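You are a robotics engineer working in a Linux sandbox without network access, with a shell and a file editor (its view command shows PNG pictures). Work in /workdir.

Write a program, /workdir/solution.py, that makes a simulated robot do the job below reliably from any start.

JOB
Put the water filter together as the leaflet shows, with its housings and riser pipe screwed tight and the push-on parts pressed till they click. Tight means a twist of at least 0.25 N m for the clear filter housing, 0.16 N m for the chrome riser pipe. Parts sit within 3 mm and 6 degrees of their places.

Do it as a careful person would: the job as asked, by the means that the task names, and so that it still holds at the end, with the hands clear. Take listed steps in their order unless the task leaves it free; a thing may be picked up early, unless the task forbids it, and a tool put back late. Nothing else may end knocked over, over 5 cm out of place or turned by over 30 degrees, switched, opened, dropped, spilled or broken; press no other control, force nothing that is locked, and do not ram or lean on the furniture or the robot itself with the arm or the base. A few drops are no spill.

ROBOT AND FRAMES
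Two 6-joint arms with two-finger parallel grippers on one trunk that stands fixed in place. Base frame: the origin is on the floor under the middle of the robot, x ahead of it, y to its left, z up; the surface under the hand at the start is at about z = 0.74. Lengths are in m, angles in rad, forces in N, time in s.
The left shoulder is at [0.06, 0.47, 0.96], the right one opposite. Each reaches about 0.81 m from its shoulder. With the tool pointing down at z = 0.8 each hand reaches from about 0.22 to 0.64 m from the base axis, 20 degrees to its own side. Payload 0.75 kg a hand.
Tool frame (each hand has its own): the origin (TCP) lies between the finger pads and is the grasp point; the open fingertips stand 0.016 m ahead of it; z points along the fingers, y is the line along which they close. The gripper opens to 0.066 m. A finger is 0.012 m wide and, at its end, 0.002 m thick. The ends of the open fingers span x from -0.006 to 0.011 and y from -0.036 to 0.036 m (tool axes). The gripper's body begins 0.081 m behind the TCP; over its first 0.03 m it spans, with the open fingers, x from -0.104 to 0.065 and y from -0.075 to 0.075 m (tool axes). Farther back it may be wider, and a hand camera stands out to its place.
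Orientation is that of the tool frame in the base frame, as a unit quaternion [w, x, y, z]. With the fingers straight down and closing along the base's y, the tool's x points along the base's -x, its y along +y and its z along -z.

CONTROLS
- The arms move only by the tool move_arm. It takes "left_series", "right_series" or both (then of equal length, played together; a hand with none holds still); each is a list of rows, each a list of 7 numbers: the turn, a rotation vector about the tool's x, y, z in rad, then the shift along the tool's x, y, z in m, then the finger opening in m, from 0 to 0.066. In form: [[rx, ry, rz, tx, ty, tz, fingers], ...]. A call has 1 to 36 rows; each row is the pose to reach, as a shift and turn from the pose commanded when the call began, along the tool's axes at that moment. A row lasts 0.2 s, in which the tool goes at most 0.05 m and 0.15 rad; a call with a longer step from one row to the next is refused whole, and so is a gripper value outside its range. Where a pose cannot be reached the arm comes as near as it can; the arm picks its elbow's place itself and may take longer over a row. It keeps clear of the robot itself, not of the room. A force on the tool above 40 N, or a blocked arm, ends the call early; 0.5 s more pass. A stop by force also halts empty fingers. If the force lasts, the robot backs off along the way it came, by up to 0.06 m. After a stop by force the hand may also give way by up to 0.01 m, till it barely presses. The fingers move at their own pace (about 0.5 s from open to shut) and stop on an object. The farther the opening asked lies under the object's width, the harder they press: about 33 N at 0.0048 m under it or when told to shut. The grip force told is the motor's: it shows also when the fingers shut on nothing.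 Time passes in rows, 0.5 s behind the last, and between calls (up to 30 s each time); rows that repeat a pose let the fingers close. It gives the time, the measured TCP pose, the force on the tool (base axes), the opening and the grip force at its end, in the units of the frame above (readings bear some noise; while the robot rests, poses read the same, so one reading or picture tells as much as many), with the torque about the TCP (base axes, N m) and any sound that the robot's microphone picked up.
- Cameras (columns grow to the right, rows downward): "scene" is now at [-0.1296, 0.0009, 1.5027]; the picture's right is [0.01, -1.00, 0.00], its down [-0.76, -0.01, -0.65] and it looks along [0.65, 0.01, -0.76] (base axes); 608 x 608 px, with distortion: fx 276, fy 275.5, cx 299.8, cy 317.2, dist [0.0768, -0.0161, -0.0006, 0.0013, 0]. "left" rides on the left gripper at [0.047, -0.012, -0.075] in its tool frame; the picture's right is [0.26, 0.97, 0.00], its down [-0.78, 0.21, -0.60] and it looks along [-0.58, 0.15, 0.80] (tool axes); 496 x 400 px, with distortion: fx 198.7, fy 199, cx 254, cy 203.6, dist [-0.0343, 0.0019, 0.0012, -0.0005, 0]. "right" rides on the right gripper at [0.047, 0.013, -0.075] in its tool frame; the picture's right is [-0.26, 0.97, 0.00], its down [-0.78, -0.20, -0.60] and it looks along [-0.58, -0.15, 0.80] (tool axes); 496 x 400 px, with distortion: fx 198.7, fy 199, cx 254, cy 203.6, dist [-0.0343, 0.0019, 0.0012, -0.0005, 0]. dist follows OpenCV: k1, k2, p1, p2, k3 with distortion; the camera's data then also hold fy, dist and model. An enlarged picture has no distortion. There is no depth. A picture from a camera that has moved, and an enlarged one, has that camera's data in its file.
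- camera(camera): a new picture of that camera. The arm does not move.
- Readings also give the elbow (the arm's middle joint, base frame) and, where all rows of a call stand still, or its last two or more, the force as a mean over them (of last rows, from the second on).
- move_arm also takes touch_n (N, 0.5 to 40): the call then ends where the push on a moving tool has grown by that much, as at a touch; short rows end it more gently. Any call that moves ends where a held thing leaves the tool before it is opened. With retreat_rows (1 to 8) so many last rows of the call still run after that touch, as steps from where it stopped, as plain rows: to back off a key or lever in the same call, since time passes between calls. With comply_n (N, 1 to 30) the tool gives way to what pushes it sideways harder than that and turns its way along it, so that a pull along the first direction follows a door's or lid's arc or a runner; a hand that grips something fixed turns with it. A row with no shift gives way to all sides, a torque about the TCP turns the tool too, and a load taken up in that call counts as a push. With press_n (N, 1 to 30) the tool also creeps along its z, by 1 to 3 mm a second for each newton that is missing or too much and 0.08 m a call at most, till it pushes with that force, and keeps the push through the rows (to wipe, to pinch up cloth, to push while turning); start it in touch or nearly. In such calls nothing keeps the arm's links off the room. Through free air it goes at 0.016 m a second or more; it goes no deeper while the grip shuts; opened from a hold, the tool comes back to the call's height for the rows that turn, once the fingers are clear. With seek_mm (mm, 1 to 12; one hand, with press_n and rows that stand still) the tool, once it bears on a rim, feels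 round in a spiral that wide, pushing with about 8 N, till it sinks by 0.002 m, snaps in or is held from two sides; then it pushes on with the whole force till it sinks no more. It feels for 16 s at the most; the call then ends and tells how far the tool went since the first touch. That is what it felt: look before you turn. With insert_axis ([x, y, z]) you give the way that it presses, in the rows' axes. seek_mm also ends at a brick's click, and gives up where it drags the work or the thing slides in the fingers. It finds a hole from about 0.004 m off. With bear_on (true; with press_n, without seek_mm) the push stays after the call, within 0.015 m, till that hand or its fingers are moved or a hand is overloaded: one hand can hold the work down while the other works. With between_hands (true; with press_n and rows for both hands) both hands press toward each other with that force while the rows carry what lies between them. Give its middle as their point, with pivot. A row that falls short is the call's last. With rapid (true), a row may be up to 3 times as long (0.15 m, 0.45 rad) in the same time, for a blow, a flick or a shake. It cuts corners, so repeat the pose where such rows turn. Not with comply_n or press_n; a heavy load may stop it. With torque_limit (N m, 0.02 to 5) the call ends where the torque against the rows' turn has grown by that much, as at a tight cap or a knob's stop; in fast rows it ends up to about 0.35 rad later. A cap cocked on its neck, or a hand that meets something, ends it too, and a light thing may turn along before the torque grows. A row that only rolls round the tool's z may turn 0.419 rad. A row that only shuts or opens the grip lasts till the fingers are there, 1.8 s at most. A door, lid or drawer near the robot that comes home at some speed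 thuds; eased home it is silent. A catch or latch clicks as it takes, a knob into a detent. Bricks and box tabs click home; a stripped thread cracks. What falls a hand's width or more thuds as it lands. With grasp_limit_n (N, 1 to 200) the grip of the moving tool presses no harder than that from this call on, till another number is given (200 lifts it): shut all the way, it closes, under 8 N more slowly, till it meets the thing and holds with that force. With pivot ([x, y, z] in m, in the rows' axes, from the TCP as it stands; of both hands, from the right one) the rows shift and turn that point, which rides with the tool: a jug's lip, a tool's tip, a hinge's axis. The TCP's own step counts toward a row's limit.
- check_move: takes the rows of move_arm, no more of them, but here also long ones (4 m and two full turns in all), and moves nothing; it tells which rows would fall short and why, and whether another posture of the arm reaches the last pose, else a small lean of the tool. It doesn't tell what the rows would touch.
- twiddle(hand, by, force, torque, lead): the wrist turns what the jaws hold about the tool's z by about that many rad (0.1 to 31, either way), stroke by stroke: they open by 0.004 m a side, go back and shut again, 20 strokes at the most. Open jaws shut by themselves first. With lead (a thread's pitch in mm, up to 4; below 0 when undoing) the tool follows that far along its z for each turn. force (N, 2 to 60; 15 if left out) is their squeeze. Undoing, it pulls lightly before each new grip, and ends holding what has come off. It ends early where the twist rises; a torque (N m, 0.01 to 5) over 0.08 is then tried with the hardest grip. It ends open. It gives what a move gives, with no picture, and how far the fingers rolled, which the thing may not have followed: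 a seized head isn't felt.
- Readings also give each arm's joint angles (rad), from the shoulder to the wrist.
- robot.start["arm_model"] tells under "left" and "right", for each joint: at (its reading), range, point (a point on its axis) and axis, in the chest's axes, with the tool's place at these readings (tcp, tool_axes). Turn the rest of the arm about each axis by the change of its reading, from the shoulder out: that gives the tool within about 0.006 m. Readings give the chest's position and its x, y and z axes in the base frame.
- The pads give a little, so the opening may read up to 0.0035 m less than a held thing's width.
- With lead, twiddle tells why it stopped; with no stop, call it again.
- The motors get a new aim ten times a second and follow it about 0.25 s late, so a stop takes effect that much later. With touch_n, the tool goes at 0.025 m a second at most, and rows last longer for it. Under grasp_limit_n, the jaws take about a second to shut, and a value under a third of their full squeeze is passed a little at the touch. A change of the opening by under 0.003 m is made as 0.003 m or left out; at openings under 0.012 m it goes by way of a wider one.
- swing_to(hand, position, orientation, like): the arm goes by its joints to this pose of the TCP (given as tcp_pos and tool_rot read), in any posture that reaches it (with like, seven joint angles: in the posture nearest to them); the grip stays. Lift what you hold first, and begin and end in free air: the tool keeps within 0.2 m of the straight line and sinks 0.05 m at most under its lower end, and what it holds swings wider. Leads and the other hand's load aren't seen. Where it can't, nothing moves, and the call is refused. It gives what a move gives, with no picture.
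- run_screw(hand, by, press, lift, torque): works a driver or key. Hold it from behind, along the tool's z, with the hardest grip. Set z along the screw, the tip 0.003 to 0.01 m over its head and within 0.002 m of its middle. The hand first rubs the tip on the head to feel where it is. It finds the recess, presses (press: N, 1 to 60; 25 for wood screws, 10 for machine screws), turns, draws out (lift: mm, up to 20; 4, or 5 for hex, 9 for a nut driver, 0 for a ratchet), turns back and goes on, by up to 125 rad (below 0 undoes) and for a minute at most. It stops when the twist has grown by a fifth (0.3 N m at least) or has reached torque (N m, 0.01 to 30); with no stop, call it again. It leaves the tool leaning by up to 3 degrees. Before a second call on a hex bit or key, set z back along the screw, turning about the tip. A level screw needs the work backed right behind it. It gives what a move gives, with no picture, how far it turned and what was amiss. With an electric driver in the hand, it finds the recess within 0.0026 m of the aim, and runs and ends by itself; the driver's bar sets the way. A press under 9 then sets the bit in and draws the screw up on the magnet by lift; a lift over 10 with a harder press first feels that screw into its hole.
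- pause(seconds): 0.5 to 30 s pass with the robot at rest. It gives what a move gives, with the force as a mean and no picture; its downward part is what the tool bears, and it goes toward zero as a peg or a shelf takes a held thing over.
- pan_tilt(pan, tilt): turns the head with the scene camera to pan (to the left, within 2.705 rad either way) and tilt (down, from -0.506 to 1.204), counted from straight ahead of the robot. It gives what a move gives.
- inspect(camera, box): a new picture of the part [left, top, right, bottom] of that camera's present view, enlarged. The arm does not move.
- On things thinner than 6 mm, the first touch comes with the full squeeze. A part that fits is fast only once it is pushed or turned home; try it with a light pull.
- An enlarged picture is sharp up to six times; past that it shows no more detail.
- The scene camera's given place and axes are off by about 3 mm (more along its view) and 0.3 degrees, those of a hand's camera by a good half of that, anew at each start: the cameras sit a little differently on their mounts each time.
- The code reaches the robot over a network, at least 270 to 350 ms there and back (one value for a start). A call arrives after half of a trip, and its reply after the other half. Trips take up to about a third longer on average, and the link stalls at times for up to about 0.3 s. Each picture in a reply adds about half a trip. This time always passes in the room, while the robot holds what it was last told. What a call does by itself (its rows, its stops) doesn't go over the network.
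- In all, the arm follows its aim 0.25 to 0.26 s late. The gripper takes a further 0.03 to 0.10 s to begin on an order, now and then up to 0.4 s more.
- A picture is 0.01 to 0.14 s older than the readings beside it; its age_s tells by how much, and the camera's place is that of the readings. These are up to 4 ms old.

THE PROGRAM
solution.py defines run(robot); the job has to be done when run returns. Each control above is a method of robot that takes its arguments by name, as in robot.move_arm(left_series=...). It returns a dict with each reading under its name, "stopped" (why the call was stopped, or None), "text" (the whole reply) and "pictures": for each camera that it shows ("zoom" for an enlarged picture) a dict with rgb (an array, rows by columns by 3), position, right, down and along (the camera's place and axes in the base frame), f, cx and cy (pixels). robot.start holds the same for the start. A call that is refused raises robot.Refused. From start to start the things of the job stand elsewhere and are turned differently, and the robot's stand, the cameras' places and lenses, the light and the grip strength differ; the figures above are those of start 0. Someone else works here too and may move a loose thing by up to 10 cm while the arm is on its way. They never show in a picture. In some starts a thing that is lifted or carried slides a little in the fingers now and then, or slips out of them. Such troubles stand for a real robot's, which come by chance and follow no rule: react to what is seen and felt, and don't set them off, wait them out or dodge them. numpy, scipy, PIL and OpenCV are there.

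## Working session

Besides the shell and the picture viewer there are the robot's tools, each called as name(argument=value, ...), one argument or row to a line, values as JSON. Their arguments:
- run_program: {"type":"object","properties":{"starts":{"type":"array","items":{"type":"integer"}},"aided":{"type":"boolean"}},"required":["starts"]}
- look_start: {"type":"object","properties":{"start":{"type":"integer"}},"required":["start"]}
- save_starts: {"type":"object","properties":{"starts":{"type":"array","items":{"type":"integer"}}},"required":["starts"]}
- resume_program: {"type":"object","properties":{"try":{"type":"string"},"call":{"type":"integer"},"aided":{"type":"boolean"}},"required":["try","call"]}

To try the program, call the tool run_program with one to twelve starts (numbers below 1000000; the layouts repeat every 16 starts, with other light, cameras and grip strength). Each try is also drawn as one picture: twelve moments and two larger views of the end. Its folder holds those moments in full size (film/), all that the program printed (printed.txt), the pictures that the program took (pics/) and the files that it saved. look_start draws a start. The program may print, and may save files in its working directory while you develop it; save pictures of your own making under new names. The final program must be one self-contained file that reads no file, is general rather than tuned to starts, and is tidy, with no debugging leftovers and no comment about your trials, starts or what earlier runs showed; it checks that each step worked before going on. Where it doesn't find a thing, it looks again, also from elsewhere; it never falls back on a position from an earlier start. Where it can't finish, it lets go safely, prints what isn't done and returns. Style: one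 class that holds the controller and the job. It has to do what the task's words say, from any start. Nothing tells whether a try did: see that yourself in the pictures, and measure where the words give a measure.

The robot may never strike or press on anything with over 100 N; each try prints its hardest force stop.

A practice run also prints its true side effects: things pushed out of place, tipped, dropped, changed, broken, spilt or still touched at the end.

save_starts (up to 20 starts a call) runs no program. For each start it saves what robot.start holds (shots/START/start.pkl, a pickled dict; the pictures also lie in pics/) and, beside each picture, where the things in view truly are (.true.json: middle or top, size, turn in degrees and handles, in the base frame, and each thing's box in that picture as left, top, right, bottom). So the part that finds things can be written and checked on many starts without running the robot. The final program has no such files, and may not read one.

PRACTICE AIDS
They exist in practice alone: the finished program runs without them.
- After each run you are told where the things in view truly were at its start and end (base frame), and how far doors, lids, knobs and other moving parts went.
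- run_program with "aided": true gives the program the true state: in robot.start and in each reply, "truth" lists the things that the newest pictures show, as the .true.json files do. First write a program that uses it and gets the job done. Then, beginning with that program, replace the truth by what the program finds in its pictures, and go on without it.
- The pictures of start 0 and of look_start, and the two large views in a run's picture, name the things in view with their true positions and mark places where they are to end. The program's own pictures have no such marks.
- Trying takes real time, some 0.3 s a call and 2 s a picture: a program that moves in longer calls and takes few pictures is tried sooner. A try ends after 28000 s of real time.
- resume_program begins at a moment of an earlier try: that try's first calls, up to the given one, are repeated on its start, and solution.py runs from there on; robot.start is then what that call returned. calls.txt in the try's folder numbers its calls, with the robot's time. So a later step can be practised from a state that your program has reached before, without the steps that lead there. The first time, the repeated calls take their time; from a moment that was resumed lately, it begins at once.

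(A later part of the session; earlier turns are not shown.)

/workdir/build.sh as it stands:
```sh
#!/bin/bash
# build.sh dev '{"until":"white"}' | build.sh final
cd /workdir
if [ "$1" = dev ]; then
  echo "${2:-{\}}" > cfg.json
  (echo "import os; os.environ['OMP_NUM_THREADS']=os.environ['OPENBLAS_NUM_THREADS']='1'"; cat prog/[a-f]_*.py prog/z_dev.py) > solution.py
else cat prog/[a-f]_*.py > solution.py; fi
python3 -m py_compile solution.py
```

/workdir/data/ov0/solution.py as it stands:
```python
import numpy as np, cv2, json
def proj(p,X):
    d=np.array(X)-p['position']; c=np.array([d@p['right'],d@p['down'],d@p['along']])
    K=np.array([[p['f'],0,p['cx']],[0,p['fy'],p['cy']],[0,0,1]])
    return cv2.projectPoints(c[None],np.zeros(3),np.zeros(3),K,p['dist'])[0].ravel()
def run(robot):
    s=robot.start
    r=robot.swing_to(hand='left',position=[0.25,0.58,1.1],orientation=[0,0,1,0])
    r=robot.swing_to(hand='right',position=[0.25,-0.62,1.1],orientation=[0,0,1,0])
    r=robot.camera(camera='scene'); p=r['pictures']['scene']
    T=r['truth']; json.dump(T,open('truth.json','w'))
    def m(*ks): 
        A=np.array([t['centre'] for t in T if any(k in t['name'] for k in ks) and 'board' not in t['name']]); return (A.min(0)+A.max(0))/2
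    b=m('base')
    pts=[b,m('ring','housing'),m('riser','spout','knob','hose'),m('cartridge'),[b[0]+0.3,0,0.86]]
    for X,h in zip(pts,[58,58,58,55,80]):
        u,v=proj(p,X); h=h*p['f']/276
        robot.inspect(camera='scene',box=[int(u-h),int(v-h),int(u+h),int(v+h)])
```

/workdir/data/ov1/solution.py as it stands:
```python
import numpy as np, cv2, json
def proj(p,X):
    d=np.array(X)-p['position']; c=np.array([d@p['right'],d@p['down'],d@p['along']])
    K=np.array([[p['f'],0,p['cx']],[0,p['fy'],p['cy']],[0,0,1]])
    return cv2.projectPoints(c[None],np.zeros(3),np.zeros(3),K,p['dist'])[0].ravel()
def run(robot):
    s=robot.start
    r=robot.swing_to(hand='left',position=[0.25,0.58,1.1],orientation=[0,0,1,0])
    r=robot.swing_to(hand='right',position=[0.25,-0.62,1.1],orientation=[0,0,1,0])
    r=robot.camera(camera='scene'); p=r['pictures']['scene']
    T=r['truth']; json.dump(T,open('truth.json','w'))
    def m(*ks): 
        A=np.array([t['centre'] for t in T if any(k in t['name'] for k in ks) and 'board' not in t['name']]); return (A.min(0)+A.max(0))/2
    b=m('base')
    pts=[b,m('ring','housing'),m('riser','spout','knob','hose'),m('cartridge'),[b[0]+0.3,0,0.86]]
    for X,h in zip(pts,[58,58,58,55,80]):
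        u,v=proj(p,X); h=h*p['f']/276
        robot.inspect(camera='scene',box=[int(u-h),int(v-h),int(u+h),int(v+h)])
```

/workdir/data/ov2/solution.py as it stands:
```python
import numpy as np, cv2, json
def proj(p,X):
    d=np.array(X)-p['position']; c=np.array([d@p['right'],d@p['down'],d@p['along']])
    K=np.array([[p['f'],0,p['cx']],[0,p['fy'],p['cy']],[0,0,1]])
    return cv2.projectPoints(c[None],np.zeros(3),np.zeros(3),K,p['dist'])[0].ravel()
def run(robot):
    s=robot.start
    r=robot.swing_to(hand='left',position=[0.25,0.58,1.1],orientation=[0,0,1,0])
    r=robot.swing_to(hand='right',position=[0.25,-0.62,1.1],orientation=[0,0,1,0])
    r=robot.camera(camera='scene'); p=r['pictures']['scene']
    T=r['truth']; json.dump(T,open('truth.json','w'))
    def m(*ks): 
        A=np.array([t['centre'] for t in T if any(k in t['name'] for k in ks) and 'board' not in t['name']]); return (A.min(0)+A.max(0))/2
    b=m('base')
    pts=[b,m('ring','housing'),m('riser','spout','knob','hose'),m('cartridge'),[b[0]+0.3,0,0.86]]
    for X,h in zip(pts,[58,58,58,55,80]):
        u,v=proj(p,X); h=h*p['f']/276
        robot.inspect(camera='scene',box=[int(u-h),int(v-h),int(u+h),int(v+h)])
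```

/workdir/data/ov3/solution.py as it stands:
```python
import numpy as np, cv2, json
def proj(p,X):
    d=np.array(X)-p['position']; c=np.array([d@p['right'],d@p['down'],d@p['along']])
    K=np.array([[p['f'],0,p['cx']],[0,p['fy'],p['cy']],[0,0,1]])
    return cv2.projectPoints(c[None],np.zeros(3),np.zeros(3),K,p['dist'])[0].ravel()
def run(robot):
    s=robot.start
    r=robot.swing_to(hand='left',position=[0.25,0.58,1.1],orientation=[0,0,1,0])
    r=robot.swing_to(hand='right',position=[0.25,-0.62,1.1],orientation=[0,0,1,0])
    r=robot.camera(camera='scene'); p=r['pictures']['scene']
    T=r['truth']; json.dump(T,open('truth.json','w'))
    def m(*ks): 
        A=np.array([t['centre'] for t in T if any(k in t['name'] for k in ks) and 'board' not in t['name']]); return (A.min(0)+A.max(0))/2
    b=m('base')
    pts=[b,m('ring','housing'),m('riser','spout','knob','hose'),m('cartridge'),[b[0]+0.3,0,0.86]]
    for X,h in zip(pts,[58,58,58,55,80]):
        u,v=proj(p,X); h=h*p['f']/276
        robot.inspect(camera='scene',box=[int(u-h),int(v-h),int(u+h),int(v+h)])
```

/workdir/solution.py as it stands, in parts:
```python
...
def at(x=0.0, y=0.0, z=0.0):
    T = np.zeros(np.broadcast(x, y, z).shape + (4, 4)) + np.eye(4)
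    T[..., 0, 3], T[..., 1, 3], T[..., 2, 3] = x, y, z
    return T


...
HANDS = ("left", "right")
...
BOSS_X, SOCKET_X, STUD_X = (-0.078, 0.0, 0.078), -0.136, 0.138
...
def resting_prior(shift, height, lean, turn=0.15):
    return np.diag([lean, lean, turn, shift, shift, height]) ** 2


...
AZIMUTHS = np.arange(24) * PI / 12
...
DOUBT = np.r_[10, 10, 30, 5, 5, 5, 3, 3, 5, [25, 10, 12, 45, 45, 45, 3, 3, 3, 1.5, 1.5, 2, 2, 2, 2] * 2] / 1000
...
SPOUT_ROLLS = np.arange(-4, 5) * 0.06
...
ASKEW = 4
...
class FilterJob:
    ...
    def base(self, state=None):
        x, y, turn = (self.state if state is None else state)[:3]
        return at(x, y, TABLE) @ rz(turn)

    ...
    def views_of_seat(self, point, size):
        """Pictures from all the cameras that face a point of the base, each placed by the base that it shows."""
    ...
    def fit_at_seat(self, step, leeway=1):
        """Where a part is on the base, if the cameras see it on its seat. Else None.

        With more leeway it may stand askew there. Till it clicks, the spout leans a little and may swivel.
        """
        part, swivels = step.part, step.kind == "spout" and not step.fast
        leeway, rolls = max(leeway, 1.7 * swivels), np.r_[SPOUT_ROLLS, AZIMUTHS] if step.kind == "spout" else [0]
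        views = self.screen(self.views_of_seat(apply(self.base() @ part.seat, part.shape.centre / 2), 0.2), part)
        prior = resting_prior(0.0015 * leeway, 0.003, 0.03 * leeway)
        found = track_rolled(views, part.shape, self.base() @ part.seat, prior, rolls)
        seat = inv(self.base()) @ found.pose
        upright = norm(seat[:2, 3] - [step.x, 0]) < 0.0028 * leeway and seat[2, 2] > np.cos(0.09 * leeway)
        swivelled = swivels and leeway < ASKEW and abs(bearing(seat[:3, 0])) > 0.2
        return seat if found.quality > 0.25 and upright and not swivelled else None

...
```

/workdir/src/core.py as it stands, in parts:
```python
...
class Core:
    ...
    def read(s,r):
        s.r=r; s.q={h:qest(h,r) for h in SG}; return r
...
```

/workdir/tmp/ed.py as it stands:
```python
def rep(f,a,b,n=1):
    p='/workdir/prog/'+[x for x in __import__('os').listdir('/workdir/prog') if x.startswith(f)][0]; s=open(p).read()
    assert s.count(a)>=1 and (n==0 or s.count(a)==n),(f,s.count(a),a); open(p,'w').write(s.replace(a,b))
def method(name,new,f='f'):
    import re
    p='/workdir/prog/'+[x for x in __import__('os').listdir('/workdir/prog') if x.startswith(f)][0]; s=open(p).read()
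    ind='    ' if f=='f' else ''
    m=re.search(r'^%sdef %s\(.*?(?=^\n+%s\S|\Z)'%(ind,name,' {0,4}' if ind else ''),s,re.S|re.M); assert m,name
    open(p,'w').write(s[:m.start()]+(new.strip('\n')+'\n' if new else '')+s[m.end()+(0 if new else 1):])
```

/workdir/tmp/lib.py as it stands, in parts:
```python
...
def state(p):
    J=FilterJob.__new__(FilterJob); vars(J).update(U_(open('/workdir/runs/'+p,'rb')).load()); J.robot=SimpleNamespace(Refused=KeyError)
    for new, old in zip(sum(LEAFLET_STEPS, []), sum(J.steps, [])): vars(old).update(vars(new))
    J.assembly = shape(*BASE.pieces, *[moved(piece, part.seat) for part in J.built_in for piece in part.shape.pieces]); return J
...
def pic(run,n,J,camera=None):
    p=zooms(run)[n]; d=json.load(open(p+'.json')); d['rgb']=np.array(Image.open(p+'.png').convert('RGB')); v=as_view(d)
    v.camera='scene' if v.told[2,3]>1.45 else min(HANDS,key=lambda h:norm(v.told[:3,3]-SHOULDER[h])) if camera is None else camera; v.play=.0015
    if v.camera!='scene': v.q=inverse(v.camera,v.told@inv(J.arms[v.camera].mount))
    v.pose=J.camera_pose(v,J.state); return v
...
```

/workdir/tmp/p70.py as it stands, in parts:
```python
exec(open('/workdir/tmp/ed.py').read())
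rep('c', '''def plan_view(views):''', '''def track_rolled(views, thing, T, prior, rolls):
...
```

```bash
cd /workdir; ls runs | tail -5; grep -v "sight\|locate\|large\|track [rhwbgc]\|cal \|resync" runs/074_start129/log.txt | cut -c1-130 | head -60; ./build.sh final; diff bak/solution_067.py solution.py | grep '^>' | awk 'length>132' ; grep -n "open(\|pickle\|truth" solution.py; python -m pyflakes solution.py 2>&1 | head
```

```text
069_start33
070_start17
071_start17
072_start33
074_start129
  49 1955.6  survey 
  51 1968.4  === ADVANCE spout cpu 33 ([0.462, -0.011, 0.764], -132.0)
  51 1968.4  secure spout
  51 1968.4   seat_of spout 0.1085
  53 1968.4    track spout sr q0.36 yaw 1.4 d=[-0.6  1.7 -2.2] tilt 1/19 [132. -26. 126.] t19 y-2
  56 1988.7    track spout sr q0.39 yaw 1.0 d=[-1.2  0.7 -0.5] tilt 3/19 [132. -26. 126.] t19 y-2
  56 1988.7   MISHAP the spout isn't on its seat
  56 1988.7  recover 
  66 2012.7   review spout
  66 2012.7    seat_of spout 0.1085
  67 2012.7     track spout s q0.36 yaw 1.6 d=[ 0.7 -1.3  0.5] tilt 1/19 [132. -26. 126.] t19 y-2
  70 2036.0     track spout sr q0.36 yaw 1.2 d=[-1.1  0.7 -0.2] tilt 1/19 [132. -26. 126.] t19 y-2
  70 2036.0   survey 
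  70 2036.0    track knob s q0.68 n21 off [0 0 0] [ 0.3  0.1 -0. ] d=[-0.2  0.8 -0.7] tilt 1/0 
 109 2146.6   search_seat spout spout
 109 2146.6    seat_of spout 0.1085
 111 2146.6     track spout sr q0.32 yaw 0.4 d=[-0.3  0.6 -1.3] tilt 3/19 [132. -26. 126.] t19 y-2
 114 2188.3     track spout sr q0.36 yaw 1.3 d=[-1.1  0.7 -0.1] tilt 1/19 [132. -26. 126.] t19 y-2
 114 2188.3    seat_of spout 0.1085 4
 116 2188.3     track spout sr q0.44 yaw 0.5 d=[-1.5  0.2 -0. ] tilt 12/19 [132. -26. 126.] t19 y-2
 116 2188.3  === ADVANCE spout cpu 223 ([0.462, -0.011, 0.764], -132.0)
 116 2188.3  PLAN spout 0.138 right 0.2 lean0.0d az0.8 z28 spin 0.00  0.9s
 116 2188.3  take 
 119 2232.5   track spout rs q0.48 n113 off [-58  10 -30] [ 0.5 -1.  -0. ] d=[-1.  -0.8 -0. ] tilt 15/19 [132. -26. 126.] t19 y-2
 124 2240.6   closein 4 dFz [1.3 3.3 2.4] F [-5.5 -5.8  0.6] miss [ 0.  -0.5 -0.5]
 125 2241.8   grip 0.0228 33.5
 126 2243.7  insert right spout 0.0
 131 2250.5   track spout slr q0.47 yaw -1.4 d=[-0.6 -0.6 -0.6] tilt 0/2 [137. -25. 153.] t2 y-2
 135 2260.4   track spout slr q0.44 yaw -0.2 d=[-0.1 -0.5 -0.7] tilt 0/2 [138. -26. 142.] t2 y0
 140 2272.2   lower right spout 
 142 2275.9    press 4 dz [-0.5  0.1 -0.2] F [0.3 0.2 7.5] op 0.0228
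 143 2277.7    press 9 dz [-0.3  0.2 -0.7] F [-1.  -1.5 10.8] op 0.0228
 144 2279.5    HEARD snap
 144 2279.5    press 14 dz [-0.1 -0.1 -1.5] F [ 0.9  1.  17.7] op 0.0228
 148 2284.8  secure spout
 148 2284.8   seat_of spout 0.1065
 151 2284.8    track spout slr q0.46 yaw -0.3 d=[-0.7  0.3 -1. ] tilt 1/0 [138. -24. 125.] t0 y0
 151 2284.8  === ADVANCE knob cpu 257 ([0.462, -0.011, 0.764], -132.0)
 151 2284.8  PLAN knob 0.138 right 0.8 lean0.0d az0.0 z21 spin 0.79  0.3s
 151 2284.8  take 
 154 2311.0   track knob rs q0.68 n40 off [ 5 -5  0] [-1.  -0.8  0.8] d=[-1.1  0.2  0.1] tilt 0/0 
 159 2318.7   closein 4 dFz [0.4 1.1 0.9] F [1.2 0.6 3.4] miss [-1.1  0.2 -0.7]
 160 2319.9   grip 0.0244 33.2
 161 2321.7  insert right knob 0.7853981633974483
 166 2328.4   track knob slr q0.57 n36 off [4 0 0] [-0.1  0.9 -1.6] d=[-0.7  0.  -1.3] tilt 0/1 [137.  -0. 168.] t1 y-6
 170 2333.0   track knob slr q0.55 n36 off [-1  0  0] [-0.   0.  -0.4] d=[-0.8  0.2 -1.2] tilt 0/1 [138.  -1. 159.] t1 y-6
 171 2337.6   lower right knob 
 173 2341.0    press 4 dz [0.1 0.4 1.2] F [ 2.   2.7 11.5] op 0.0244
 174 2342.9    press 9 dz [0.2 0.6 1. ] F [-1.2 -1.8 15.3] op 0.0244
 175 2344.7    HEARD snap
 175 2344.7    press 14 dz [-0.2  0.3 -0.1] F [-1.3 -1.3 19.5] op 0.0244
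 179 2350.2  secure knob
 179 2350.2   seat_of knob 0.133
 182 2350.2    track knob slr q0.66 n60 off [3 0 0] [-0.1  0.   0.2] d=[-0.2  0.1 -0.8] tilt 0/0 [138.  -1. 142.] t0 y-6
 182 2350.2  finish
 184 2362.6  END cpu 265 mem 236 undone []
python3.13: No module named pyflakes
```

```bash
cd /workdir && python - <<'EOF'
exec(open('/workdir/tmp/ed.py').read())
rep('f', '''        leeway, rolls = max(leeway, 1.7 * swivels), np.r_[SPOUT_ROLLS, AZIMUTHS] if step.kind == "spout" else [0]
''', '''        doubt, leeway = (ASKEW, max(leeway, 1.7)) if swivels else (leeway, leeway)
        rolls = np.r_[SPOUT_ROLLS, AZIMUTHS] if step.kind == "spout" else [0]
''')
rep('f', '''        prior = resting_prior(0.0015 * leeway, 0.003, 0.03 * leeway)
''', '''        prior = resting_prior(0.0015 * doubt, 0.003, 0.03 * doubt)
''')
EOF
./build.sh final; awk 'length>130' solution.py; python - <<'EOF'
import ast,re,collections
src=open('/workdir/solution.py').read(); t=ast.parse(src); words=collections.Counter(re.findall(r'\w+',src))
names=[n.name for n in ast.walk(t) if isinstance(n,(ast.FunctionDef,ast.ClassDef))]+[n.id for n in ast.walk(t) if isinstance(n,ast.Name)]
print('once:',sorted({n for n in names if words[n]==1}))
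EOF
python - <<'EOF'
exec(open('/workdir/tmp/lib.py').read())
run='067_start129'; J=state('051_start51/st/1242.pkl'); J.props=[]
for p in J.parts:
    if p.seat is None: p.pose=None
J.state[:]=0; J.state[:3]=.462,-.011,np.radians(-132); J.cov=np.diag(DOUBT**2)
step=J.steps[5][0]; step.part=[p for p in J.parts if p.kind=='spout'][0]; step.part.seat=at(STUD_X,0,.1085); step.fast=False
N={'scene':1064,'left':1065,'right':1066}
for h in HANDS: J.arms[h].q=pic(run,N[h],J,h).q
J.picture=lambda c,p,s: pic(run,N[c],J,c)
J.views_of_seat(J.base()[:3,3],.2)
for lee in (1,ASKEW):
    s=J.fit_at_seat(step,lee); print(lee, None if s is None else (s[:3,3]*1000,np.degrees(np.arccos(s[2,2]))))
EOF
cp solution.py bak/solution_075.py; cp -r prog bak/prog_075; diff bak/solution_067.py solution.py | grep '^>' | cut -c3- | head -110
```

```text
once: ['__init__', 'dict', 'list', 'str']
1 None
4 (array([137.7,  -0.9, 110.1]), np.float64(16.146572663925593))
def track_rolled(views, thing, T, prior, rolls):
    """The best of several fits, each begun with the shape turned about its axis by one of these angles."""
    return max((track(views, thing, T @ rz(roll), prior) for roll in rolls), key=lambda result: result.quality)


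def right_way_up(view, T):
    """A standing knob's outline is much the same either way up: the dark hole in its foot tells which it is."""
    centre = SHAPES["knob"].centre
    circles = apply(T, centre) + centre + np.array([0.0015, 0.008])[:, None, None] * circle(np.arange(12) * PI / 6)
    middle, face = np.median(cv2.remap(view.rgb, np.float32(project(view, circles)), None, cv2.INTER_LINEAR)[..., 2], 1)
    return T if (middle < 0.65 * face) == (T[2, 2] < 0) else T @ about(centre, ry(PI))


        if kind == "knob" and T is not None and abs(T[2, 2]) > 0.9:
            T = right_way_up(view, T)
# A part that stands askew on its seat may be so many times as far off as one that sits well.
ASKEW = 4
        self.robot, self.reading, self.snapped, self.flaws = robot, None, False, []
                found = track_rolled(views, load.part.shape, guess, spread @ spread.T, rolls)
    def square_up(self, step):
        """The turn about the riser that makes the spout point the right way, as far as the cameras can tell."""
        seat = self.fit_at_seat(step, ASKEW)
        skew = 0.0 if seat is None else np.clip(bearing(seat[:3, 0]), -0.3, 0.3)
        return about(apply(self.base(), np.array([step.x, 0, 0])), rz(-skew))

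        for newtons in (2, 10, 14, 18, 22, 26, 30, 33):
            if not self.snapped and part.kind == "spout":
                T = self.square_up(step) @ T
                self.press(hand, at(z=-0.002) @ T, newtons)
    def fit_at_seat(self, step, leeway=1):
        """Where a part is on the base, if the cameras see it on its seat. Else None.

        With more leeway it may stand askew there. Till it clicks, the spout leans a little and may swivel.
        """
        part, swivels = step.part, step.kind == "spout" and not step.fast
        doubt, leeway = (ASKEW, max(leeway, 1.7)) if swivels else (leeway, leeway)
        rolls = np.r_[SPOUT_ROLLS, AZIMUTHS] if step.kind == "spout" else [0]
        views = self.screen(self.views_of_seat(apply(self.base() @ part.seat, part.shape.centre / 2), 0.2), part)
        prior = resting_prior(0.0015 * doubt, 0.003, 0.03 * doubt)
        found = track_rolled(views, part.shape, self.base() @ part.seat, prior, rolls)
        seat = inv(self.base()) @ found.pose
        upright = norm(seat[:2, 3] - [step.x, 0]) < 0.0028 * leeway and seat[2, 2] > np.cos(0.09 * leeway)
        swivelled = swivels and leeway < ASKEW and abs(bearing(seat[:3, 0])) > 0.2
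        return seat if found.quality > 0.25 and upright and not swivelled else None

    def seat_of(self, step, z, leeway=1):
        """Like fit_at_seat, for a part with its foot near the height z; if need be, a hand takes a closer look."""
        step.part.seat[2, 3] = z
        seat = self.fit_at_seat(step, leeway)
        if seat is None:
            point = apply(self.base() @ step.part.seat, step.part.shape.centre / 2)
            self.look(nearest_hand(point), point, 0.2, leans=(0.6, 0.9))
            seat = self.fit_at_seat(step, leeway)
        return seat
            self.flaws.append("the spout has clicked on askew")
    def search_seat(self, step, part):
        """Looks for a lost part on its own seat. It may have dropped into place; if it stands askew, it counts as loose."""
        step.part, part.seat = part, at(step.x)
        z = step.rest if step.strokes or step.shoulder else step.seat
        seat = self.seat_of(step, z)
        if seat is None or seat[2, 3] < step.seat - 0.002:
            seat = self.seat_of(step, z, ASKEW)
            step.part = part.seat = part.pose = None
            if seat is not None and seat[2, 3] > step.seat - 0.002:
                part.pose = self.base() @ seat

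    def recover(self, steps):
        for step in steps:
            if step.part:
        for step, part in product(steps, self.parts):
            lost = not step.part and part.kind == step.kind and part.pose is None and part.last is not None
            if lost and norm(apply(inv(self.base() @ at(step.x)), part.last)[:2]) < 0.035:
                self.search_seat(step, part)
                    self.recover(steps)
        undone = self.flaws + [f"the {step.kind} isn't fitted" for step in sum(self.steps, []) if not step.done]
        print("Not done: " + ", ".join(undone) + "." if undone else "The water filter is assembled.")
```

run_program(
  starts=[133,134,135,137,139,141,142,143,144,145],
)

```text
start 133: the program ran to its end; ended at 2245 s after 1266 calls; force stops 0; side effects: none; picture: runs/075_start133/film.png
truly, at the start (base frame, m): white filter base middle [0.533, 0.02, 0.764], turned 172.0 degrees; red seal ring middle [0.41, 0.338, 0.757], turned 98.0 degrees; white sediment cartridge middle [0.794, -0.376, 0.78], turned -6.0 degrees; red seal ring middle [0.42, 0.261, 0.757], turned 98.0 degrees; black carbon cartridge middle [0.687, -0.308, 0.78], turned -133.0 degrees; red seal ring middle [0.43, 0.184, 0.757], turned 98.0 degrees; green mineral cartridge middle [0.674, -0.238, 0.78], turned -116.0 degrees; clear filter housing middle [0.516, 0.336, 0.774], turned -21.0 degrees; clear filter housing middle [0.549, 0.278, 0.793], turned 98.0 degrees; clear filter housing middle [0.559, 0.201, 0.793], turned 98.0 degrees; chrome riser pipe middle [0.526, -0.259, 0.759], turned -140.0 degrees; chrome swivel spout middle [0.356, -0.383, 0.757], turned 68.0 degrees; blue tap knob middle [0.417, -0.214, 0.756], turned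 17.0 degrees; orange hose connector middle [0.375, -0.432, 0.76], turned -5.0 degrees; beige cartridge board middle [0.476, -0.321, 0.751], turned -94.0 degrees; green housing board middle [0.489, 0.27, 0.747], turned -82.0 degrees
truly, at the end (base frame, m): white filter base middle [0.513, -0.042, 0.764], turned 145.0 degrees; red seal ring middle [0.449, 0.002, 0.772], turned 59.0 degrees; white sediment cartridge middle [0.577, -0.087, 0.81], turned 57.0 degrees; red seal ring middle [0.577, -0.087, 0.772], turned 59.0 degrees; black carbon cartridge middle [0.513, -0.042, 0.81], turned -148.0 degrees; red seal ring middle [0.513, -0.042, 0.772], turned 46.0 degrees; green mineral cartridge middle [0.449, 0.002, 0.81], turned -122.0 degrees; clear filter housing middle [0.577, -0.087, 0.819], turned 172.0 degrees; clear filter housing middle [0.449, 0.002, 0.819], turned 12.0 degrees; clear filter housing middle [0.513, -0.042, 0.819], turned -76.0 degrees; chrome riser pipe middle [0.4, 0.037, 0.814], turned 150.0 degrees; chrome swivel spout middle [0.414, 0.056, 0.865], turned 142.0 degrees; blue tap knob middle [0.4, 0.037, 0.882], turned 41.0 degrees; orange hose connector middle [0.624, -0.12, 0.794], turned -117.0 degrees
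The water filter is assembled.

start 134: the program ran to its end; ended at 1727 s after 910 calls; force stops 0; side effects: none; picture: runs/075_start134/film.png
truly, at the start (base frame, m): white filter base middle [0.372, 0.029, 0.764], turned -112.0 degrees; red seal ring middle [0.299, 0.423, 0.757], turned 88.0 degrees; white sediment cartridge middle [0.485, -0.203, 0.788], turned 96.0 degrees; red seal ring middle [0.297, 0.345, 0.757], turned 88.0 degrees; black carbon cartridge middle [0.583, -0.177, 0.78], turned 4.0 degrees; red seal ring middle [0.294, 0.267, 0.757], turned 88.0 degrees; green mineral cartridge middle [0.508, -0.128, 0.78], turned -63.0 degrees; clear filter housing middle [0.429, 0.419, 0.793], turned 88.0 degrees; clear filter housing middle [0.427, 0.341, 0.793], turned 88.0 degrees; clear filter housing middle [0.424, 0.263, 0.793], turned 88.0 degrees; chrome riser pipe middle [0.328, -0.297, 0.759], turned 53.0 degrees; chrome swivel spout middle [0.383, -0.248, 0.757], turned -38.0 degrees; blue tap knob middle [0.375, -0.395, 0.756], turned 9.0 degrees; orange hose connector middle [0.399, -0.307, 0.757], turned 154.0 degrees; green housing board middle [0.367, 0.343, 0.747], turned -92.0 degrees; beige cartridge board middle [0.359, -0.293, 0.751], turned -89.0 degrees
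truly, at the end (base frame, m): white filter base middle [0.371, 0.028, 0.764], turned -112.0 degrees; red seal ring middle [0.371, 0.027, 0.772], turned -134.0 degrees; white sediment cartridge middle [0.401, 0.101, 0.81], turned 58.0 degrees; red seal ring middle [0.4, 0.101, 0.772], turned -146.0 degrees; black carbon cartridge middle [0.371, 0.028, 0.81], turned 28.0 degrees; red seal ring middle [0.342, -0.044, 0.772], turned 7.0 degrees; green mineral cartridge middle [0.342, -0.044, 0.81], turned 64.0 degrees; clear filter housing middle [0.342, -0.044, 0.819], turned -29.0 degrees; clear filter housing middle [0.371, 0.028, 0.819], turned -91.0 degrees; clear filter housing middle [0.401, 0.101, 0.819], turned -45.0 degrees; chrome riser pipe middle [0.319, -0.099, 0.814], turned -63.0 degrees; chrome swivel spout middle [0.297, -0.09, 0.865], turned -112.0 degrees; blue tap knob middle [0.319, -0.099, 0.882], turned -58.0 degrees; orange hose connector middle [0.423, 0.154, 0.794], turned 13.0 degrees; green housing board middle [0.364, 0.342, 0.747], turned -92.0 degrees
The water filter is assembled.

start 135: the program ran to its end; ended at 1958 s after 1136 calls; force stops 0; side effects: none; picture: runs/075_start135/film.png
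truly, at the start (base frame, m): white filter base middle [0.488, 0.139, 0.764], turned -174.0 degrees; red seal ring middle [0.355, 0.446, 0.757], turned 85.0 degrees; white sediment cartridge middle [0.712, -0.298, 0.78], turned 47.0 degrees; red seal ring middle [0.349, 0.369, 0.757], turned 85.0 degrees; black carbon cartridge middle [0.567, -0.366, 0.788], turned 8.0 degrees; red seal ring middle [0.343, 0.291, 0.757], turned 85.0 degrees; green mineral cartridge middle [0.641, -0.265, 0.78], turned -38.0 degrees; clear filter housing middle [0.485, 0.436, 0.793], turned 85.0 degrees; clear filter housing middle [0.479, 0.358, 0.793], turned 85.0 degrees; clear filter housing middle [0.472, 0.28, 0.793], turned 85.0 degrees; chrome riser pipe middle [0.461, -0.299, 0.759], turned -98.0 degrees; chrome swivel spout middle [0.405, -0.325, 0.757], turned 104.0 degrees; blue tap knob middle [0.337, -0.388, 0.756], turned 83.0 degrees; orange hose connector middle [0.442, -0.214, 0.757], turned 117.0 degrees; green housing board middle [0.419, 0.363, 0.747], turned -95.0 degrees; beige cartridge board middle [0.434, -0.301, 0.751], turned -86.0 degrees
truly, at the end (base frame, m): white filter base middle [0.493, 0.095, 0.764], turned -158.0 degrees; red seal ring middle [0.421, 0.067, 0.772], turned -103.0 degrees; white sediment cartridge middle [0.565, 0.124, 0.81], turned -21.0 degrees; red seal ring middle [0.493, 0.095, 0.772], turned 3.0 degrees; black carbon cartridge middle [0.494, 0.095, 0.81], turned 0.0 degrees; red seal ring middle [0.566, 0.124, 0.772], turned 80.0 degrees; green mineral cartridge middle [0.421, 0.066, 0.81], turned -16.0 degrees; clear filter housing middle [0.566, 0.124, 0.819], turned 162.0 degrees; clear filter housing middle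 [0.493, 0.095, 0.819], turned -9.0 degrees; clear filter housing middle [0.421, 0.066, 0.819], turned -111.0 degrees; chrome riser pipe middle [0.365, 0.044, 0.814], turned 166.0 degrees; chrome swivel spout middle [0.356, 0.066, 0.865], turned -158.0 degrees; blue tap knob middle [0.365, 0.044, 0.882], turned 36.0 degrees; orange hose connector middle [0.62, 0.146, 0.794], turned 129.0 degrees
The water filter is assembled.

start 137: the program ran to its end; ended at 2139 s after 1205 calls; force stops 0; side effects: none; picture: runs/075_start137/film.png
truly, at the start (base frame, m): white filter base middle [0.447, -0.037, 0.764], turned -23.0 degrees; red seal ring middle [0.375, 0.36, 0.757], turned 83.0 degrees; white sediment cartridge middle [0.644, -0.259, 0.78], turned 7.0 degrees; red seal ring middle [0.366, 0.283, 0.757], turned 83.0 degrees; black carbon cartridge middle [0.525, -0.291, 0.788], turned 69.0 degrees; red seal ring middle [0.356, 0.206, 0.757], turned 83.0 degrees; green mineral cartridge middle [0.669, -0.354, 0.78], turned 101.0 degrees; clear filter housing middle [0.504, 0.344, 0.793], turned 83.0 degrees; clear filter housing middle [0.494, 0.267, 0.793], turned 83.0 degrees; clear filter housing middle [0.485, 0.189, 0.793], turned 83.0 degrees; chrome riser pipe middle [0.533, -0.421, 0.76], turned -132.0 degrees; chrome swivel spout middle [0.337, -0.405, 0.757], turned -173.0 degrees; blue tap knob middle [0.461, -0.383, 0.756], turned 17.0 degrees; orange hose connector middle [0.372, -0.256, 0.757], turned 50.0 degrees; beige cartridge board middle [0.431, -0.317, 0.751], turned -91.0 degrees; green housing board middle [0.435, 0.274, 0.747], turned -97.0 degrees
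truly, at the end (base frame, m): white filter base middle [0.44, -0.056, 0.764], turned -31.0 degrees; red seal ring middle [0.507, -0.096, 0.772], turned 108.0 degrees; white sediment cartridge middle [0.373, -0.016, 0.81], turned -24.0 degrees; red seal ring middle [0.373, -0.017, 0.772], turned 52.0 degrees; black carbon cartridge middle [0.44, -0.056, 0.81], turned 53.0 degrees; red seal ring middle [0.44, -0.057, 0.772], turned 50.0 degrees; green mineral cartridge middle [0.507, -0.096, 0.81], turned 86.0 degrees; clear filter housing middle [0.44, -0.056, 0.819], turned 136.0 degrees; clear filter housing middle [0.373, -0.016, 0.819], turned -125.0 degrees; clear filter housing middle [0.507, -0.096, 0.819], turned 63.0 degrees; chrome riser pipe middle [0.559, -0.127, 0.814], turned -90.0 degrees; chrome swivel spout middle [0.546, -0.148, 0.865], turned -31.0 degrees; blue tap knob middle [0.559, -0.127, 0.882], turned -44.0 degrees; orange hose connector middle [0.323, 0.013, 0.794], turned 108.0 degrees
Trying again: the housing isn't where it was.
The water filter is assembled.

start 139: the program ran to its end; ended at 1855 s after 1017 calls; force stops 0; side effects: none; picture: runs/075_start139/film.png
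truly, at the start (base frame, m): white filter base middle [0.475, 0.081, 0.764], turned -134.0 degrees; red seal ring middle [0.37, 0.479, 0.757], turned 88.0 degrees; white sediment cartridge middle [0.522, -0.192, 0.788], turned 70.0 degrees; red seal ring middle [0.368, 0.401, 0.757], turned 88.0 degrees; black carbon cartridge middle [0.52, -0.305, 0.788], turned -75.0 degrees; red seal ring middle [0.365, 0.323, 0.757], turned 87.0 degrees; green mineral cartridge middle [0.676, -0.268, 0.78], turned 105.0 degrees; clear filter housing middle [0.5, 0.475, 0.793], turned 88.0 degrees; clear filter housing middle [0.498, 0.397, 0.793], turned 88.0 degrees; clear filter housing middle [0.445, 0.338, 0.774], turned 136.0 degrees; chrome riser pipe middle [0.35, -0.314, 0.759], turned -174.0 degrees; chrome swivel spout middle [0.345, -0.22, 0.757], turned -35.0 degrees; blue tap knob middle [0.444, -0.241, 0.756], turned -41.0 degrees; orange hose connector middle [0.533, -0.355, 0.76], turned -9.0 degrees; beige cartridge board middle [0.439, -0.242, 0.751], turned -87.0 degrees; green housing board middle [0.438, 0.399, 0.747], turned -92.0 degrees
truly, at the end (base frame, m): white filter base middle [0.473, 0.079, 0.764], turned -134.0 degrees; red seal ring middle [0.473, 0.079, 0.772], turned -2.0 degrees; white sediment cartridge middle [0.528, 0.135, 0.81], turned 71.0 degrees; red seal ring middle [0.419, 0.023, 0.772], turned -4.0 degrees; black carbon cartridge middle [0.474, 0.079, 0.81], turned -119.0 degrees; red seal ring middle [0.528, 0.135, 0.772], turned 11.0 degrees; green mineral cartridge middle [0.419, 0.024, 0.81], turned 107.0 degrees; clear filter housing middle [0.528, 0.135, 0.819], turned -21.0 degrees; clear filter housing middle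 [0.419, 0.023, 0.819], turned -6.0 degrees; clear filter housing middle [0.473, 0.079, 0.819], turned 65.0 degrees; chrome riser pipe middle [0.377, -0.019, 0.814], turned -66.0 degrees; chrome swivel spout middle [0.36, -0.002, 0.865], turned -135.0 degrees; blue tap knob middle [0.377, -0.019, 0.882], turned -41.0 degrees; orange hose connector middle [0.569, 0.176, 0.794], turned 102.0 degrees; green housing board middle [0.438, 0.399, 0.747], turned -92.0 degrees
The water filter is assembled.

start 141: the program ran to its end; ended at 1758 s after 938 calls; force stops 0; side effects: none; picture: runs/075_start141/film.png
truly, at the start (base frame, m): white filter base middle [0.437, 0.008, 0.764], turned 147.0 degrees; red seal ring middle [0.365, 0.361, 0.757], turned 95.0 degrees; white sediment cartridge middle [0.741, -0.304, 0.78], turned -41.0 degrees; red seal ring middle [0.371, 0.284, 0.757], turned 95.0 degrees; black carbon cartridge middle [0.522, -0.293, 0.788], turned 120.0 degrees; red seal ring middle [0.377, 0.206, 0.757], turned 95.0 degrees; green mineral cartridge middle [0.561, -0.211, 0.788], turned -80.0 degrees; clear filter housing middle [0.471, 0.369, 0.774], turned -46.0 degrees; clear filter housing middle [0.501, 0.294, 0.793], turned 95.0 degrees; clear filter housing middle [0.507, 0.216, 0.793], turned 95.0 degrees; chrome riser pipe middle [0.553, -0.387, 0.759], turned -41.0 degrees; chrome swivel spout middle [0.417, -0.347, 0.757], turned 138.0 degrees; blue tap knob middle [0.391, -0.215, 0.756], turned -137.0 degrees; orange hose connector middle [0.332, -0.145, 0.749], turned 103.0 degrees; green housing board middle [0.441, 0.289, 0.747], turned -85.0 degrees; beige cartridge board middle [0.437, -0.279,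 0.751], turned -90.0 degrees
truly, at the end (base frame, m): white filter base middle [0.436, 0.008, 0.764], turned 147.0 degrees; red seal ring middle [0.37, 0.05, 0.772], turned -75.0 degrees; white sediment cartridge middle [0.502, -0.034, 0.81], turned -44.0 degrees; red seal ring middle [0.436, 0.009, 0.772], turned 16.0 degrees; black carbon cartridge middle [0.436, 0.008, 0.81], turned 71.0 degrees; red seal ring middle [0.502, -0.034, 0.772], turned 24.0 degrees; green mineral cartridge middle [0.371, 0.051, 0.81], turned -67.0 degrees; clear filter housing middle [0.371, 0.051, 0.819], turned 75.0 degrees; clear filter housing middle [0.436, 0.008, 0.819], turned -56.0 degrees; clear filter housing middle [0.502, -0.034, 0.819], turned -33.0 degrees; chrome riser pipe middle [0.321, 0.083, 0.814], turned -130.0 degrees; chrome swivel spout middle [0.334, 0.103, 0.865], turned 147.0 degrees; blue tap knob middle [0.321, 0.083, 0.882], turned 161.0 degrees; orange hose connector middle [0.551, -0.066, 0.794], turned -70.0 degrees
The water filter is assembled.

start 142: the program ran to its end; ended at 2022 s after 1137 calls; force stops 0; side effects: none; picture: runs/075_start142/film.png
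truly, at the start (base frame, m): white filter base middle [0.441, -0.03, 0.764], turned 170.0 degrees; red seal ring middle [0.331, 0.45, 0.757], turned 79.0 degrees; white sediment cartridge middle [0.562, -0.151, 0.78], turned -37.0 degrees; red seal ring middle [0.317, 0.373, 0.757], turned 79.0 degrees; black carbon cartridge middle [0.585, -0.208, 0.78], turned 54.0 degrees; red seal ring middle [0.303, 0.297, 0.757], turned 79.0 degrees; green mineral cartridge middle [0.513, -0.274, 0.788], turned 108.0 degrees; clear filter housing middle [0.418, 0.416, 0.774], turned -123.0 degrees; clear filter housing middle [0.445, 0.35, 0.793], turned 79.0 degrees; clear filter housing middle [0.431, 0.273, 0.793], turned 79.0 degrees; chrome riser pipe middle [0.43, -0.269, 0.759], turned -32.0 degrees; chrome swivel spout middle [0.435, -0.352, 0.757], turned 174.0 degrees; blue tap knob middle [0.423, -0.399, 0.756], turned -81.0 degrees; orange hose connector middle [0.318, -0.291, 0.757], turned 44.0 degrees; green housing board middle [0.386, 0.361, 0.747], turned -101.0 degrees; beige cartridge board middle [0.388, -0.309, 0.751], turned -90.0 degrees
truly, at the end (base frame, m): white filter base middle [0.442, -0.001, 0.764], turned 159.0 degrees; red seal ring middle [0.37, 0.028, 0.772], turned -136.0 degrees; white sediment cartridge middle [0.515, -0.029, 0.81], turned 0.0 degrees; red seal ring middle [0.514, -0.03, 0.772], turned -85.0 degrees; black carbon cartridge middle [0.442, -0.001, 0.81], turned 62.0 degrees; red seal ring middle [0.442, -0.002, 0.772], turned -61.0 degrees; green mineral cartridge middle [0.37, 0.027, 0.81], turned 132.0 degrees; clear filter housing middle [0.37, 0.028, 0.819], turned -131.0 degrees; clear filter housing middle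 [0.442, -0.001, 0.819], turned -82.0 degrees; clear filter housing middle [0.515, -0.029, 0.819], turned -23.0 degrees; chrome riser pipe middle [0.314, 0.05, 0.814], turned 169.0 degrees; chrome swivel spout middle [0.323, 0.072, 0.865], turned 157.0 degrees; blue tap knob middle [0.314, 0.05, 0.882], turned -100.0 degrees; green housing board middle [0.384, 0.36, 0.747], turned -101.0 degrees
The water filter is assembled.

start 143: the program ran to its end; ended at 2268 s after 1212 calls; force stops 0; side effects: none; picture: runs/075_start143/film.png
truly, at the start (base frame, m): white filter base middle [0.454, 0.082, 0.764], turned 76.0 degrees; red seal ring middle [0.375, 0.463, 0.757], turned 90.0 degrees; white sediment cartridge middle [0.622, -0.123, 0.78], turned -87.0 degrees; red seal ring middle [0.375, 0.385, 0.757], turned 90.0 degrees; black carbon cartridge middle [0.536, -0.289, 0.788], turned 83.0 degrees; red seal ring middle [0.375, 0.307, 0.757], turned 90.0 degrees; green mineral cartridge middle [0.723, -0.221, 0.78], turned -40.0 degrees; clear filter housing middle [0.505, 0.463, 0.793], turned 90.0 degrees; clear filter housing middle [0.466, 0.39, 0.774], turned 57.0 degrees; clear filter housing middle [0.505, 0.307, 0.793], turned 90.0 degrees; chrome riser pipe middle [0.474, -0.168, 0.759], turned -131.0 degrees; chrome swivel spout middle [0.323, -0.32, 0.758], turned 86.0 degrees; blue tap knob middle [0.38, -0.259, 0.756], turned 56.0 degrees; orange hose connector middle [0.437, -0.286, 0.757], turned 143.0 degrees; beige cartridge board middle [0.43, -0.23, 0.751], turned -94.0 degrees; green housing board middle [0.445, 0.385, 0.747], turned -90.0 degrees
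truly, at the end (base frame, m): white filter base middle [0.451, 0.086, 0.764], turned 74.0 degrees; red seal ring middle [0.471, 0.161, 0.772], turned 161.0 degrees; white sediment cartridge middle [0.43, 0.011, 0.81], turned -14.0 degrees; red seal ring middle [0.451, 0.087, 0.772], turned -16.0 degrees; black carbon cartridge middle [0.451, 0.086, 0.81], turned 82.0 degrees; red seal ring middle [0.43, 0.011, 0.772], turned 41.0 degrees; green mineral cartridge middle [0.472, 0.161, 0.81], turned 32.0 degrees; clear filter housing middle [0.451, 0.086, 0.819], turned -24.0 degrees; clear filter housing middle [0.472, 0.161, 0.819], turned 14.0 degrees; clear filter housing middle [0.43, 0.011, 0.819], turned 9.0 degrees; chrome riser pipe middle [0.488, 0.219, 0.814], turned 116.0 degrees; chrome swivel spout middle [0.512, 0.212, 0.865], turned 74.0 degrees; blue tap knob middle [0.488, 0.219, 0.882], turned -113.0 degrees; orange hose connector middle [0.414, -0.045, 0.794], turned -60.0 degrees
Trying again: the right arm fell short.
Trying again: the spout isn't found.
The water filter is assembled.

start 144: the program ran to its end; ended at 2035 s after 1073 calls; force stops 0; side effects: none; picture: runs/075_start144/film.png
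truly, at the start (base frame, m): white filter base middle [0.436, 0.074, 0.764], turned -168.0 degrees; red seal ring middle [0.362, 0.417, 0.757], turned 101.0 degrees; white sediment cartridge middle [0.511, -0.276, 0.788], turned 48.0 degrees; red seal ring middle [0.377, 0.34, 0.757], turned 101.0 degrees; black carbon cartridge middle [0.573, -0.324, 0.788], turned 89.0 degrees; red seal ring middle [0.391, 0.264, 0.757], turned 101.0 degrees; green mineral cartridge middle [0.632, -0.122, 0.78], turned 44.0 degrees; clear filter housing middle [0.457, 0.421, 0.774], turned -16.0 degrees; clear filter housing middle [0.505, 0.364, 0.793], turned 101.0 degrees; clear filter housing middle [0.481, 0.295, 0.774], turned 90.0 degrees; chrome riser pipe middle [0.441, -0.253, 0.759], turned -98.0 degrees; chrome swivel spout middle [0.387, -0.354, 0.757], turned -108.0 degrees; blue tap knob middle [0.47, -0.336, 0.756], turned 129.0 degrees; orange hose connector middle [0.49, -0.22, 0.757], turned 30.0 degrees; beige cartridge board middle [0.445, -0.275, 0.751], turned -90.0 degrees
truly, at the end (base frame, m): white filter base middle [0.433, 0.085, 0.764], turned -163.0 degrees; red seal ring middle [0.358, 0.062, 0.772], turned -126.0 degrees; white sediment cartridge middle [0.508, 0.107, 0.81], turned 170.0 degrees; red seal ring middle [0.434, 0.084, 0.772], turned -35.0 degrees; black carbon cartridge middle [0.433, 0.085, 0.81], turned 61.0 degrees; red seal ring middle [0.508, 0.108, 0.772], turned 25.0 degrees; green mineral cartridge middle [0.359, 0.062, 0.81], turned 31.0 degrees; clear filter housing middle [0.433, 0.085, 0.819], turned 24.0 degrees; clear filter housing middle [0.508, 0.107, 0.819], turned 52.0 degrees; clear filter housing middle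 [0.358, 0.062, 0.819], turned -136.0 degrees; chrome riser pipe middle [0.301, 0.044, 0.814], turned -133.0 degrees; chrome swivel spout middle [0.294, 0.067, 0.865], turned -163.0 degrees; blue tap knob middle [0.301, 0.044, 0.882], turned 149.0 degrees
The water filter is assembled.

start 145: the program ran to its end; ended at 2046 s after 1121 calls; force stops 0; side effects: none; picture: runs/075_start145/film.png
truly, at the start (base frame, m): white filter base middle [0.467, -0.016, 0.764], turned -135.0 degrees; red seal ring middle [0.321, 0.396, 0.757], turned 83.0 degrees; white sediment cartridge middle [0.503, -0.252, 0.788], turned 8.0 degrees; red seal ring middle [0.312, 0.318, 0.757], turned 83.0 degrees; black carbon cartridge middle [0.521, -0.413, 0.788], turned 126.0 degrees; red seal ring middle [0.303, 0.241, 0.757], turned 83.0 degrees; green mineral cartridge middle [0.568, -0.279, 0.78], turned 73.0 degrees; clear filter housing middle [0.45, 0.381, 0.793], turned 83.0 degrees; clear filter housing middle [0.441, 0.303, 0.793], turned 83.0 degrees; clear filter housing middle [0.432, 0.226, 0.793], turned 83.0 degrees; chrome riser pipe middle [0.281, -0.374, 0.759], turned 74.0 degrees; chrome swivel spout middle [0.316, -0.474, 0.749], turned 27.0 degrees; blue tap knob middle [0.442, -0.231, 0.756], turned -51.0 degrees; orange hose connector middle [0.426, -0.477, 0.749], turned 134.0 degrees; beige cartridge board middle [0.399, -0.324, 0.751], turned -91.0 degrees; green housing board middle [0.382, 0.31, 0.747], turned -97.0 degrees
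truly, at the end (base frame, m): white filter base middle [0.458, -0.006, 0.764], turned -130.0 degrees; red seal ring middle [0.508, 0.054, 0.772], turned -20.0 degrees; white sediment cartridge middle [0.509, 0.054, 0.81], turned 117.0 degrees; red seal ring middle [0.458, -0.005, 0.772], turned -5.0 degrees; black carbon cartridge middle [0.458, -0.006, 0.81], turned 104.0 degrees; red seal ring middle [0.408, -0.066, 0.772], turned 45.0 degrees; green mineral cartridge middle [0.408, -0.066, 0.81], turned -11.0 degrees; clear filter housing middle [0.408, -0.065, 0.819], turned 76.0 degrees; clear filter housing middle [0.458, -0.006, 0.819], turned 148.0 degrees; clear filter housing middle [0.508, 0.054, 0.819], turned -94.0 degrees; chrome riser pipe middle [0.37, -0.112, 0.814], turned -59.0 degrees; chrome swivel spout middle [0.351, -0.096, 0.865], turned -130.0 degrees; blue tap knob middle [0.37, -0.112, 0.882], turned -120.0 degrees; orange hose connector middle [0.545, 0.099, 0.794], turned -134.0 degrees
Trying again: the housing isn't where it was.
Trying again: stopped in row 9 (right hand): the held thing left the tool; the commanded pose is now the measured one.
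The water filter is assembled.
```

```bash
cd /workdir && cmp solution.py bak/solution_075.py && cmp solution.py runs/075_start133/solution.py && echo "solution.py is the tested file"; python tmp/vv.py "[conn('runs/075_start142',.442,-.001,159),conn('runs/075_start144',.433,.085,-163)]"; grep -n "open(\|pickle\|truth\|^import\|^from\|^class" solution.py; grep -n "print(" solution.py
```

```text
solution.py is the tested file
6:from contextlib import suppress
7:from functools import lru_cache, partial
8:from itertools import product
9:from types import SimpleNamespace
11:import cv2
12:import numpy as np
13:from scipy.ndimage import gaussian_filter1d
14:from scipy.optimize import linprog
15:from scipy.spatial.transform import Rotation
981:class FilterJob:
2005:                print(f"Trying again: {mishap}.")
2019:                print(f"The hands aren't clear yet: {mishap}.")
2021:        print("Not done: " + ", ".join(undone) + "." if undone else "The water filter is assembled.")
```

View /workdir/tmp/v.png

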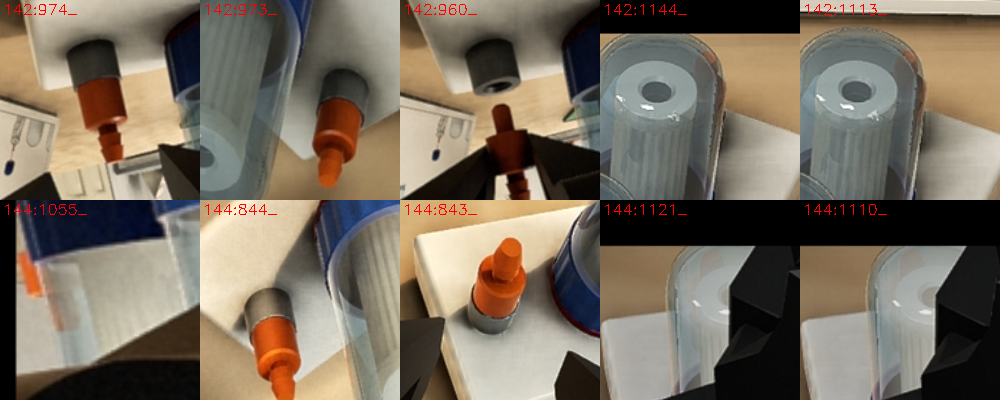

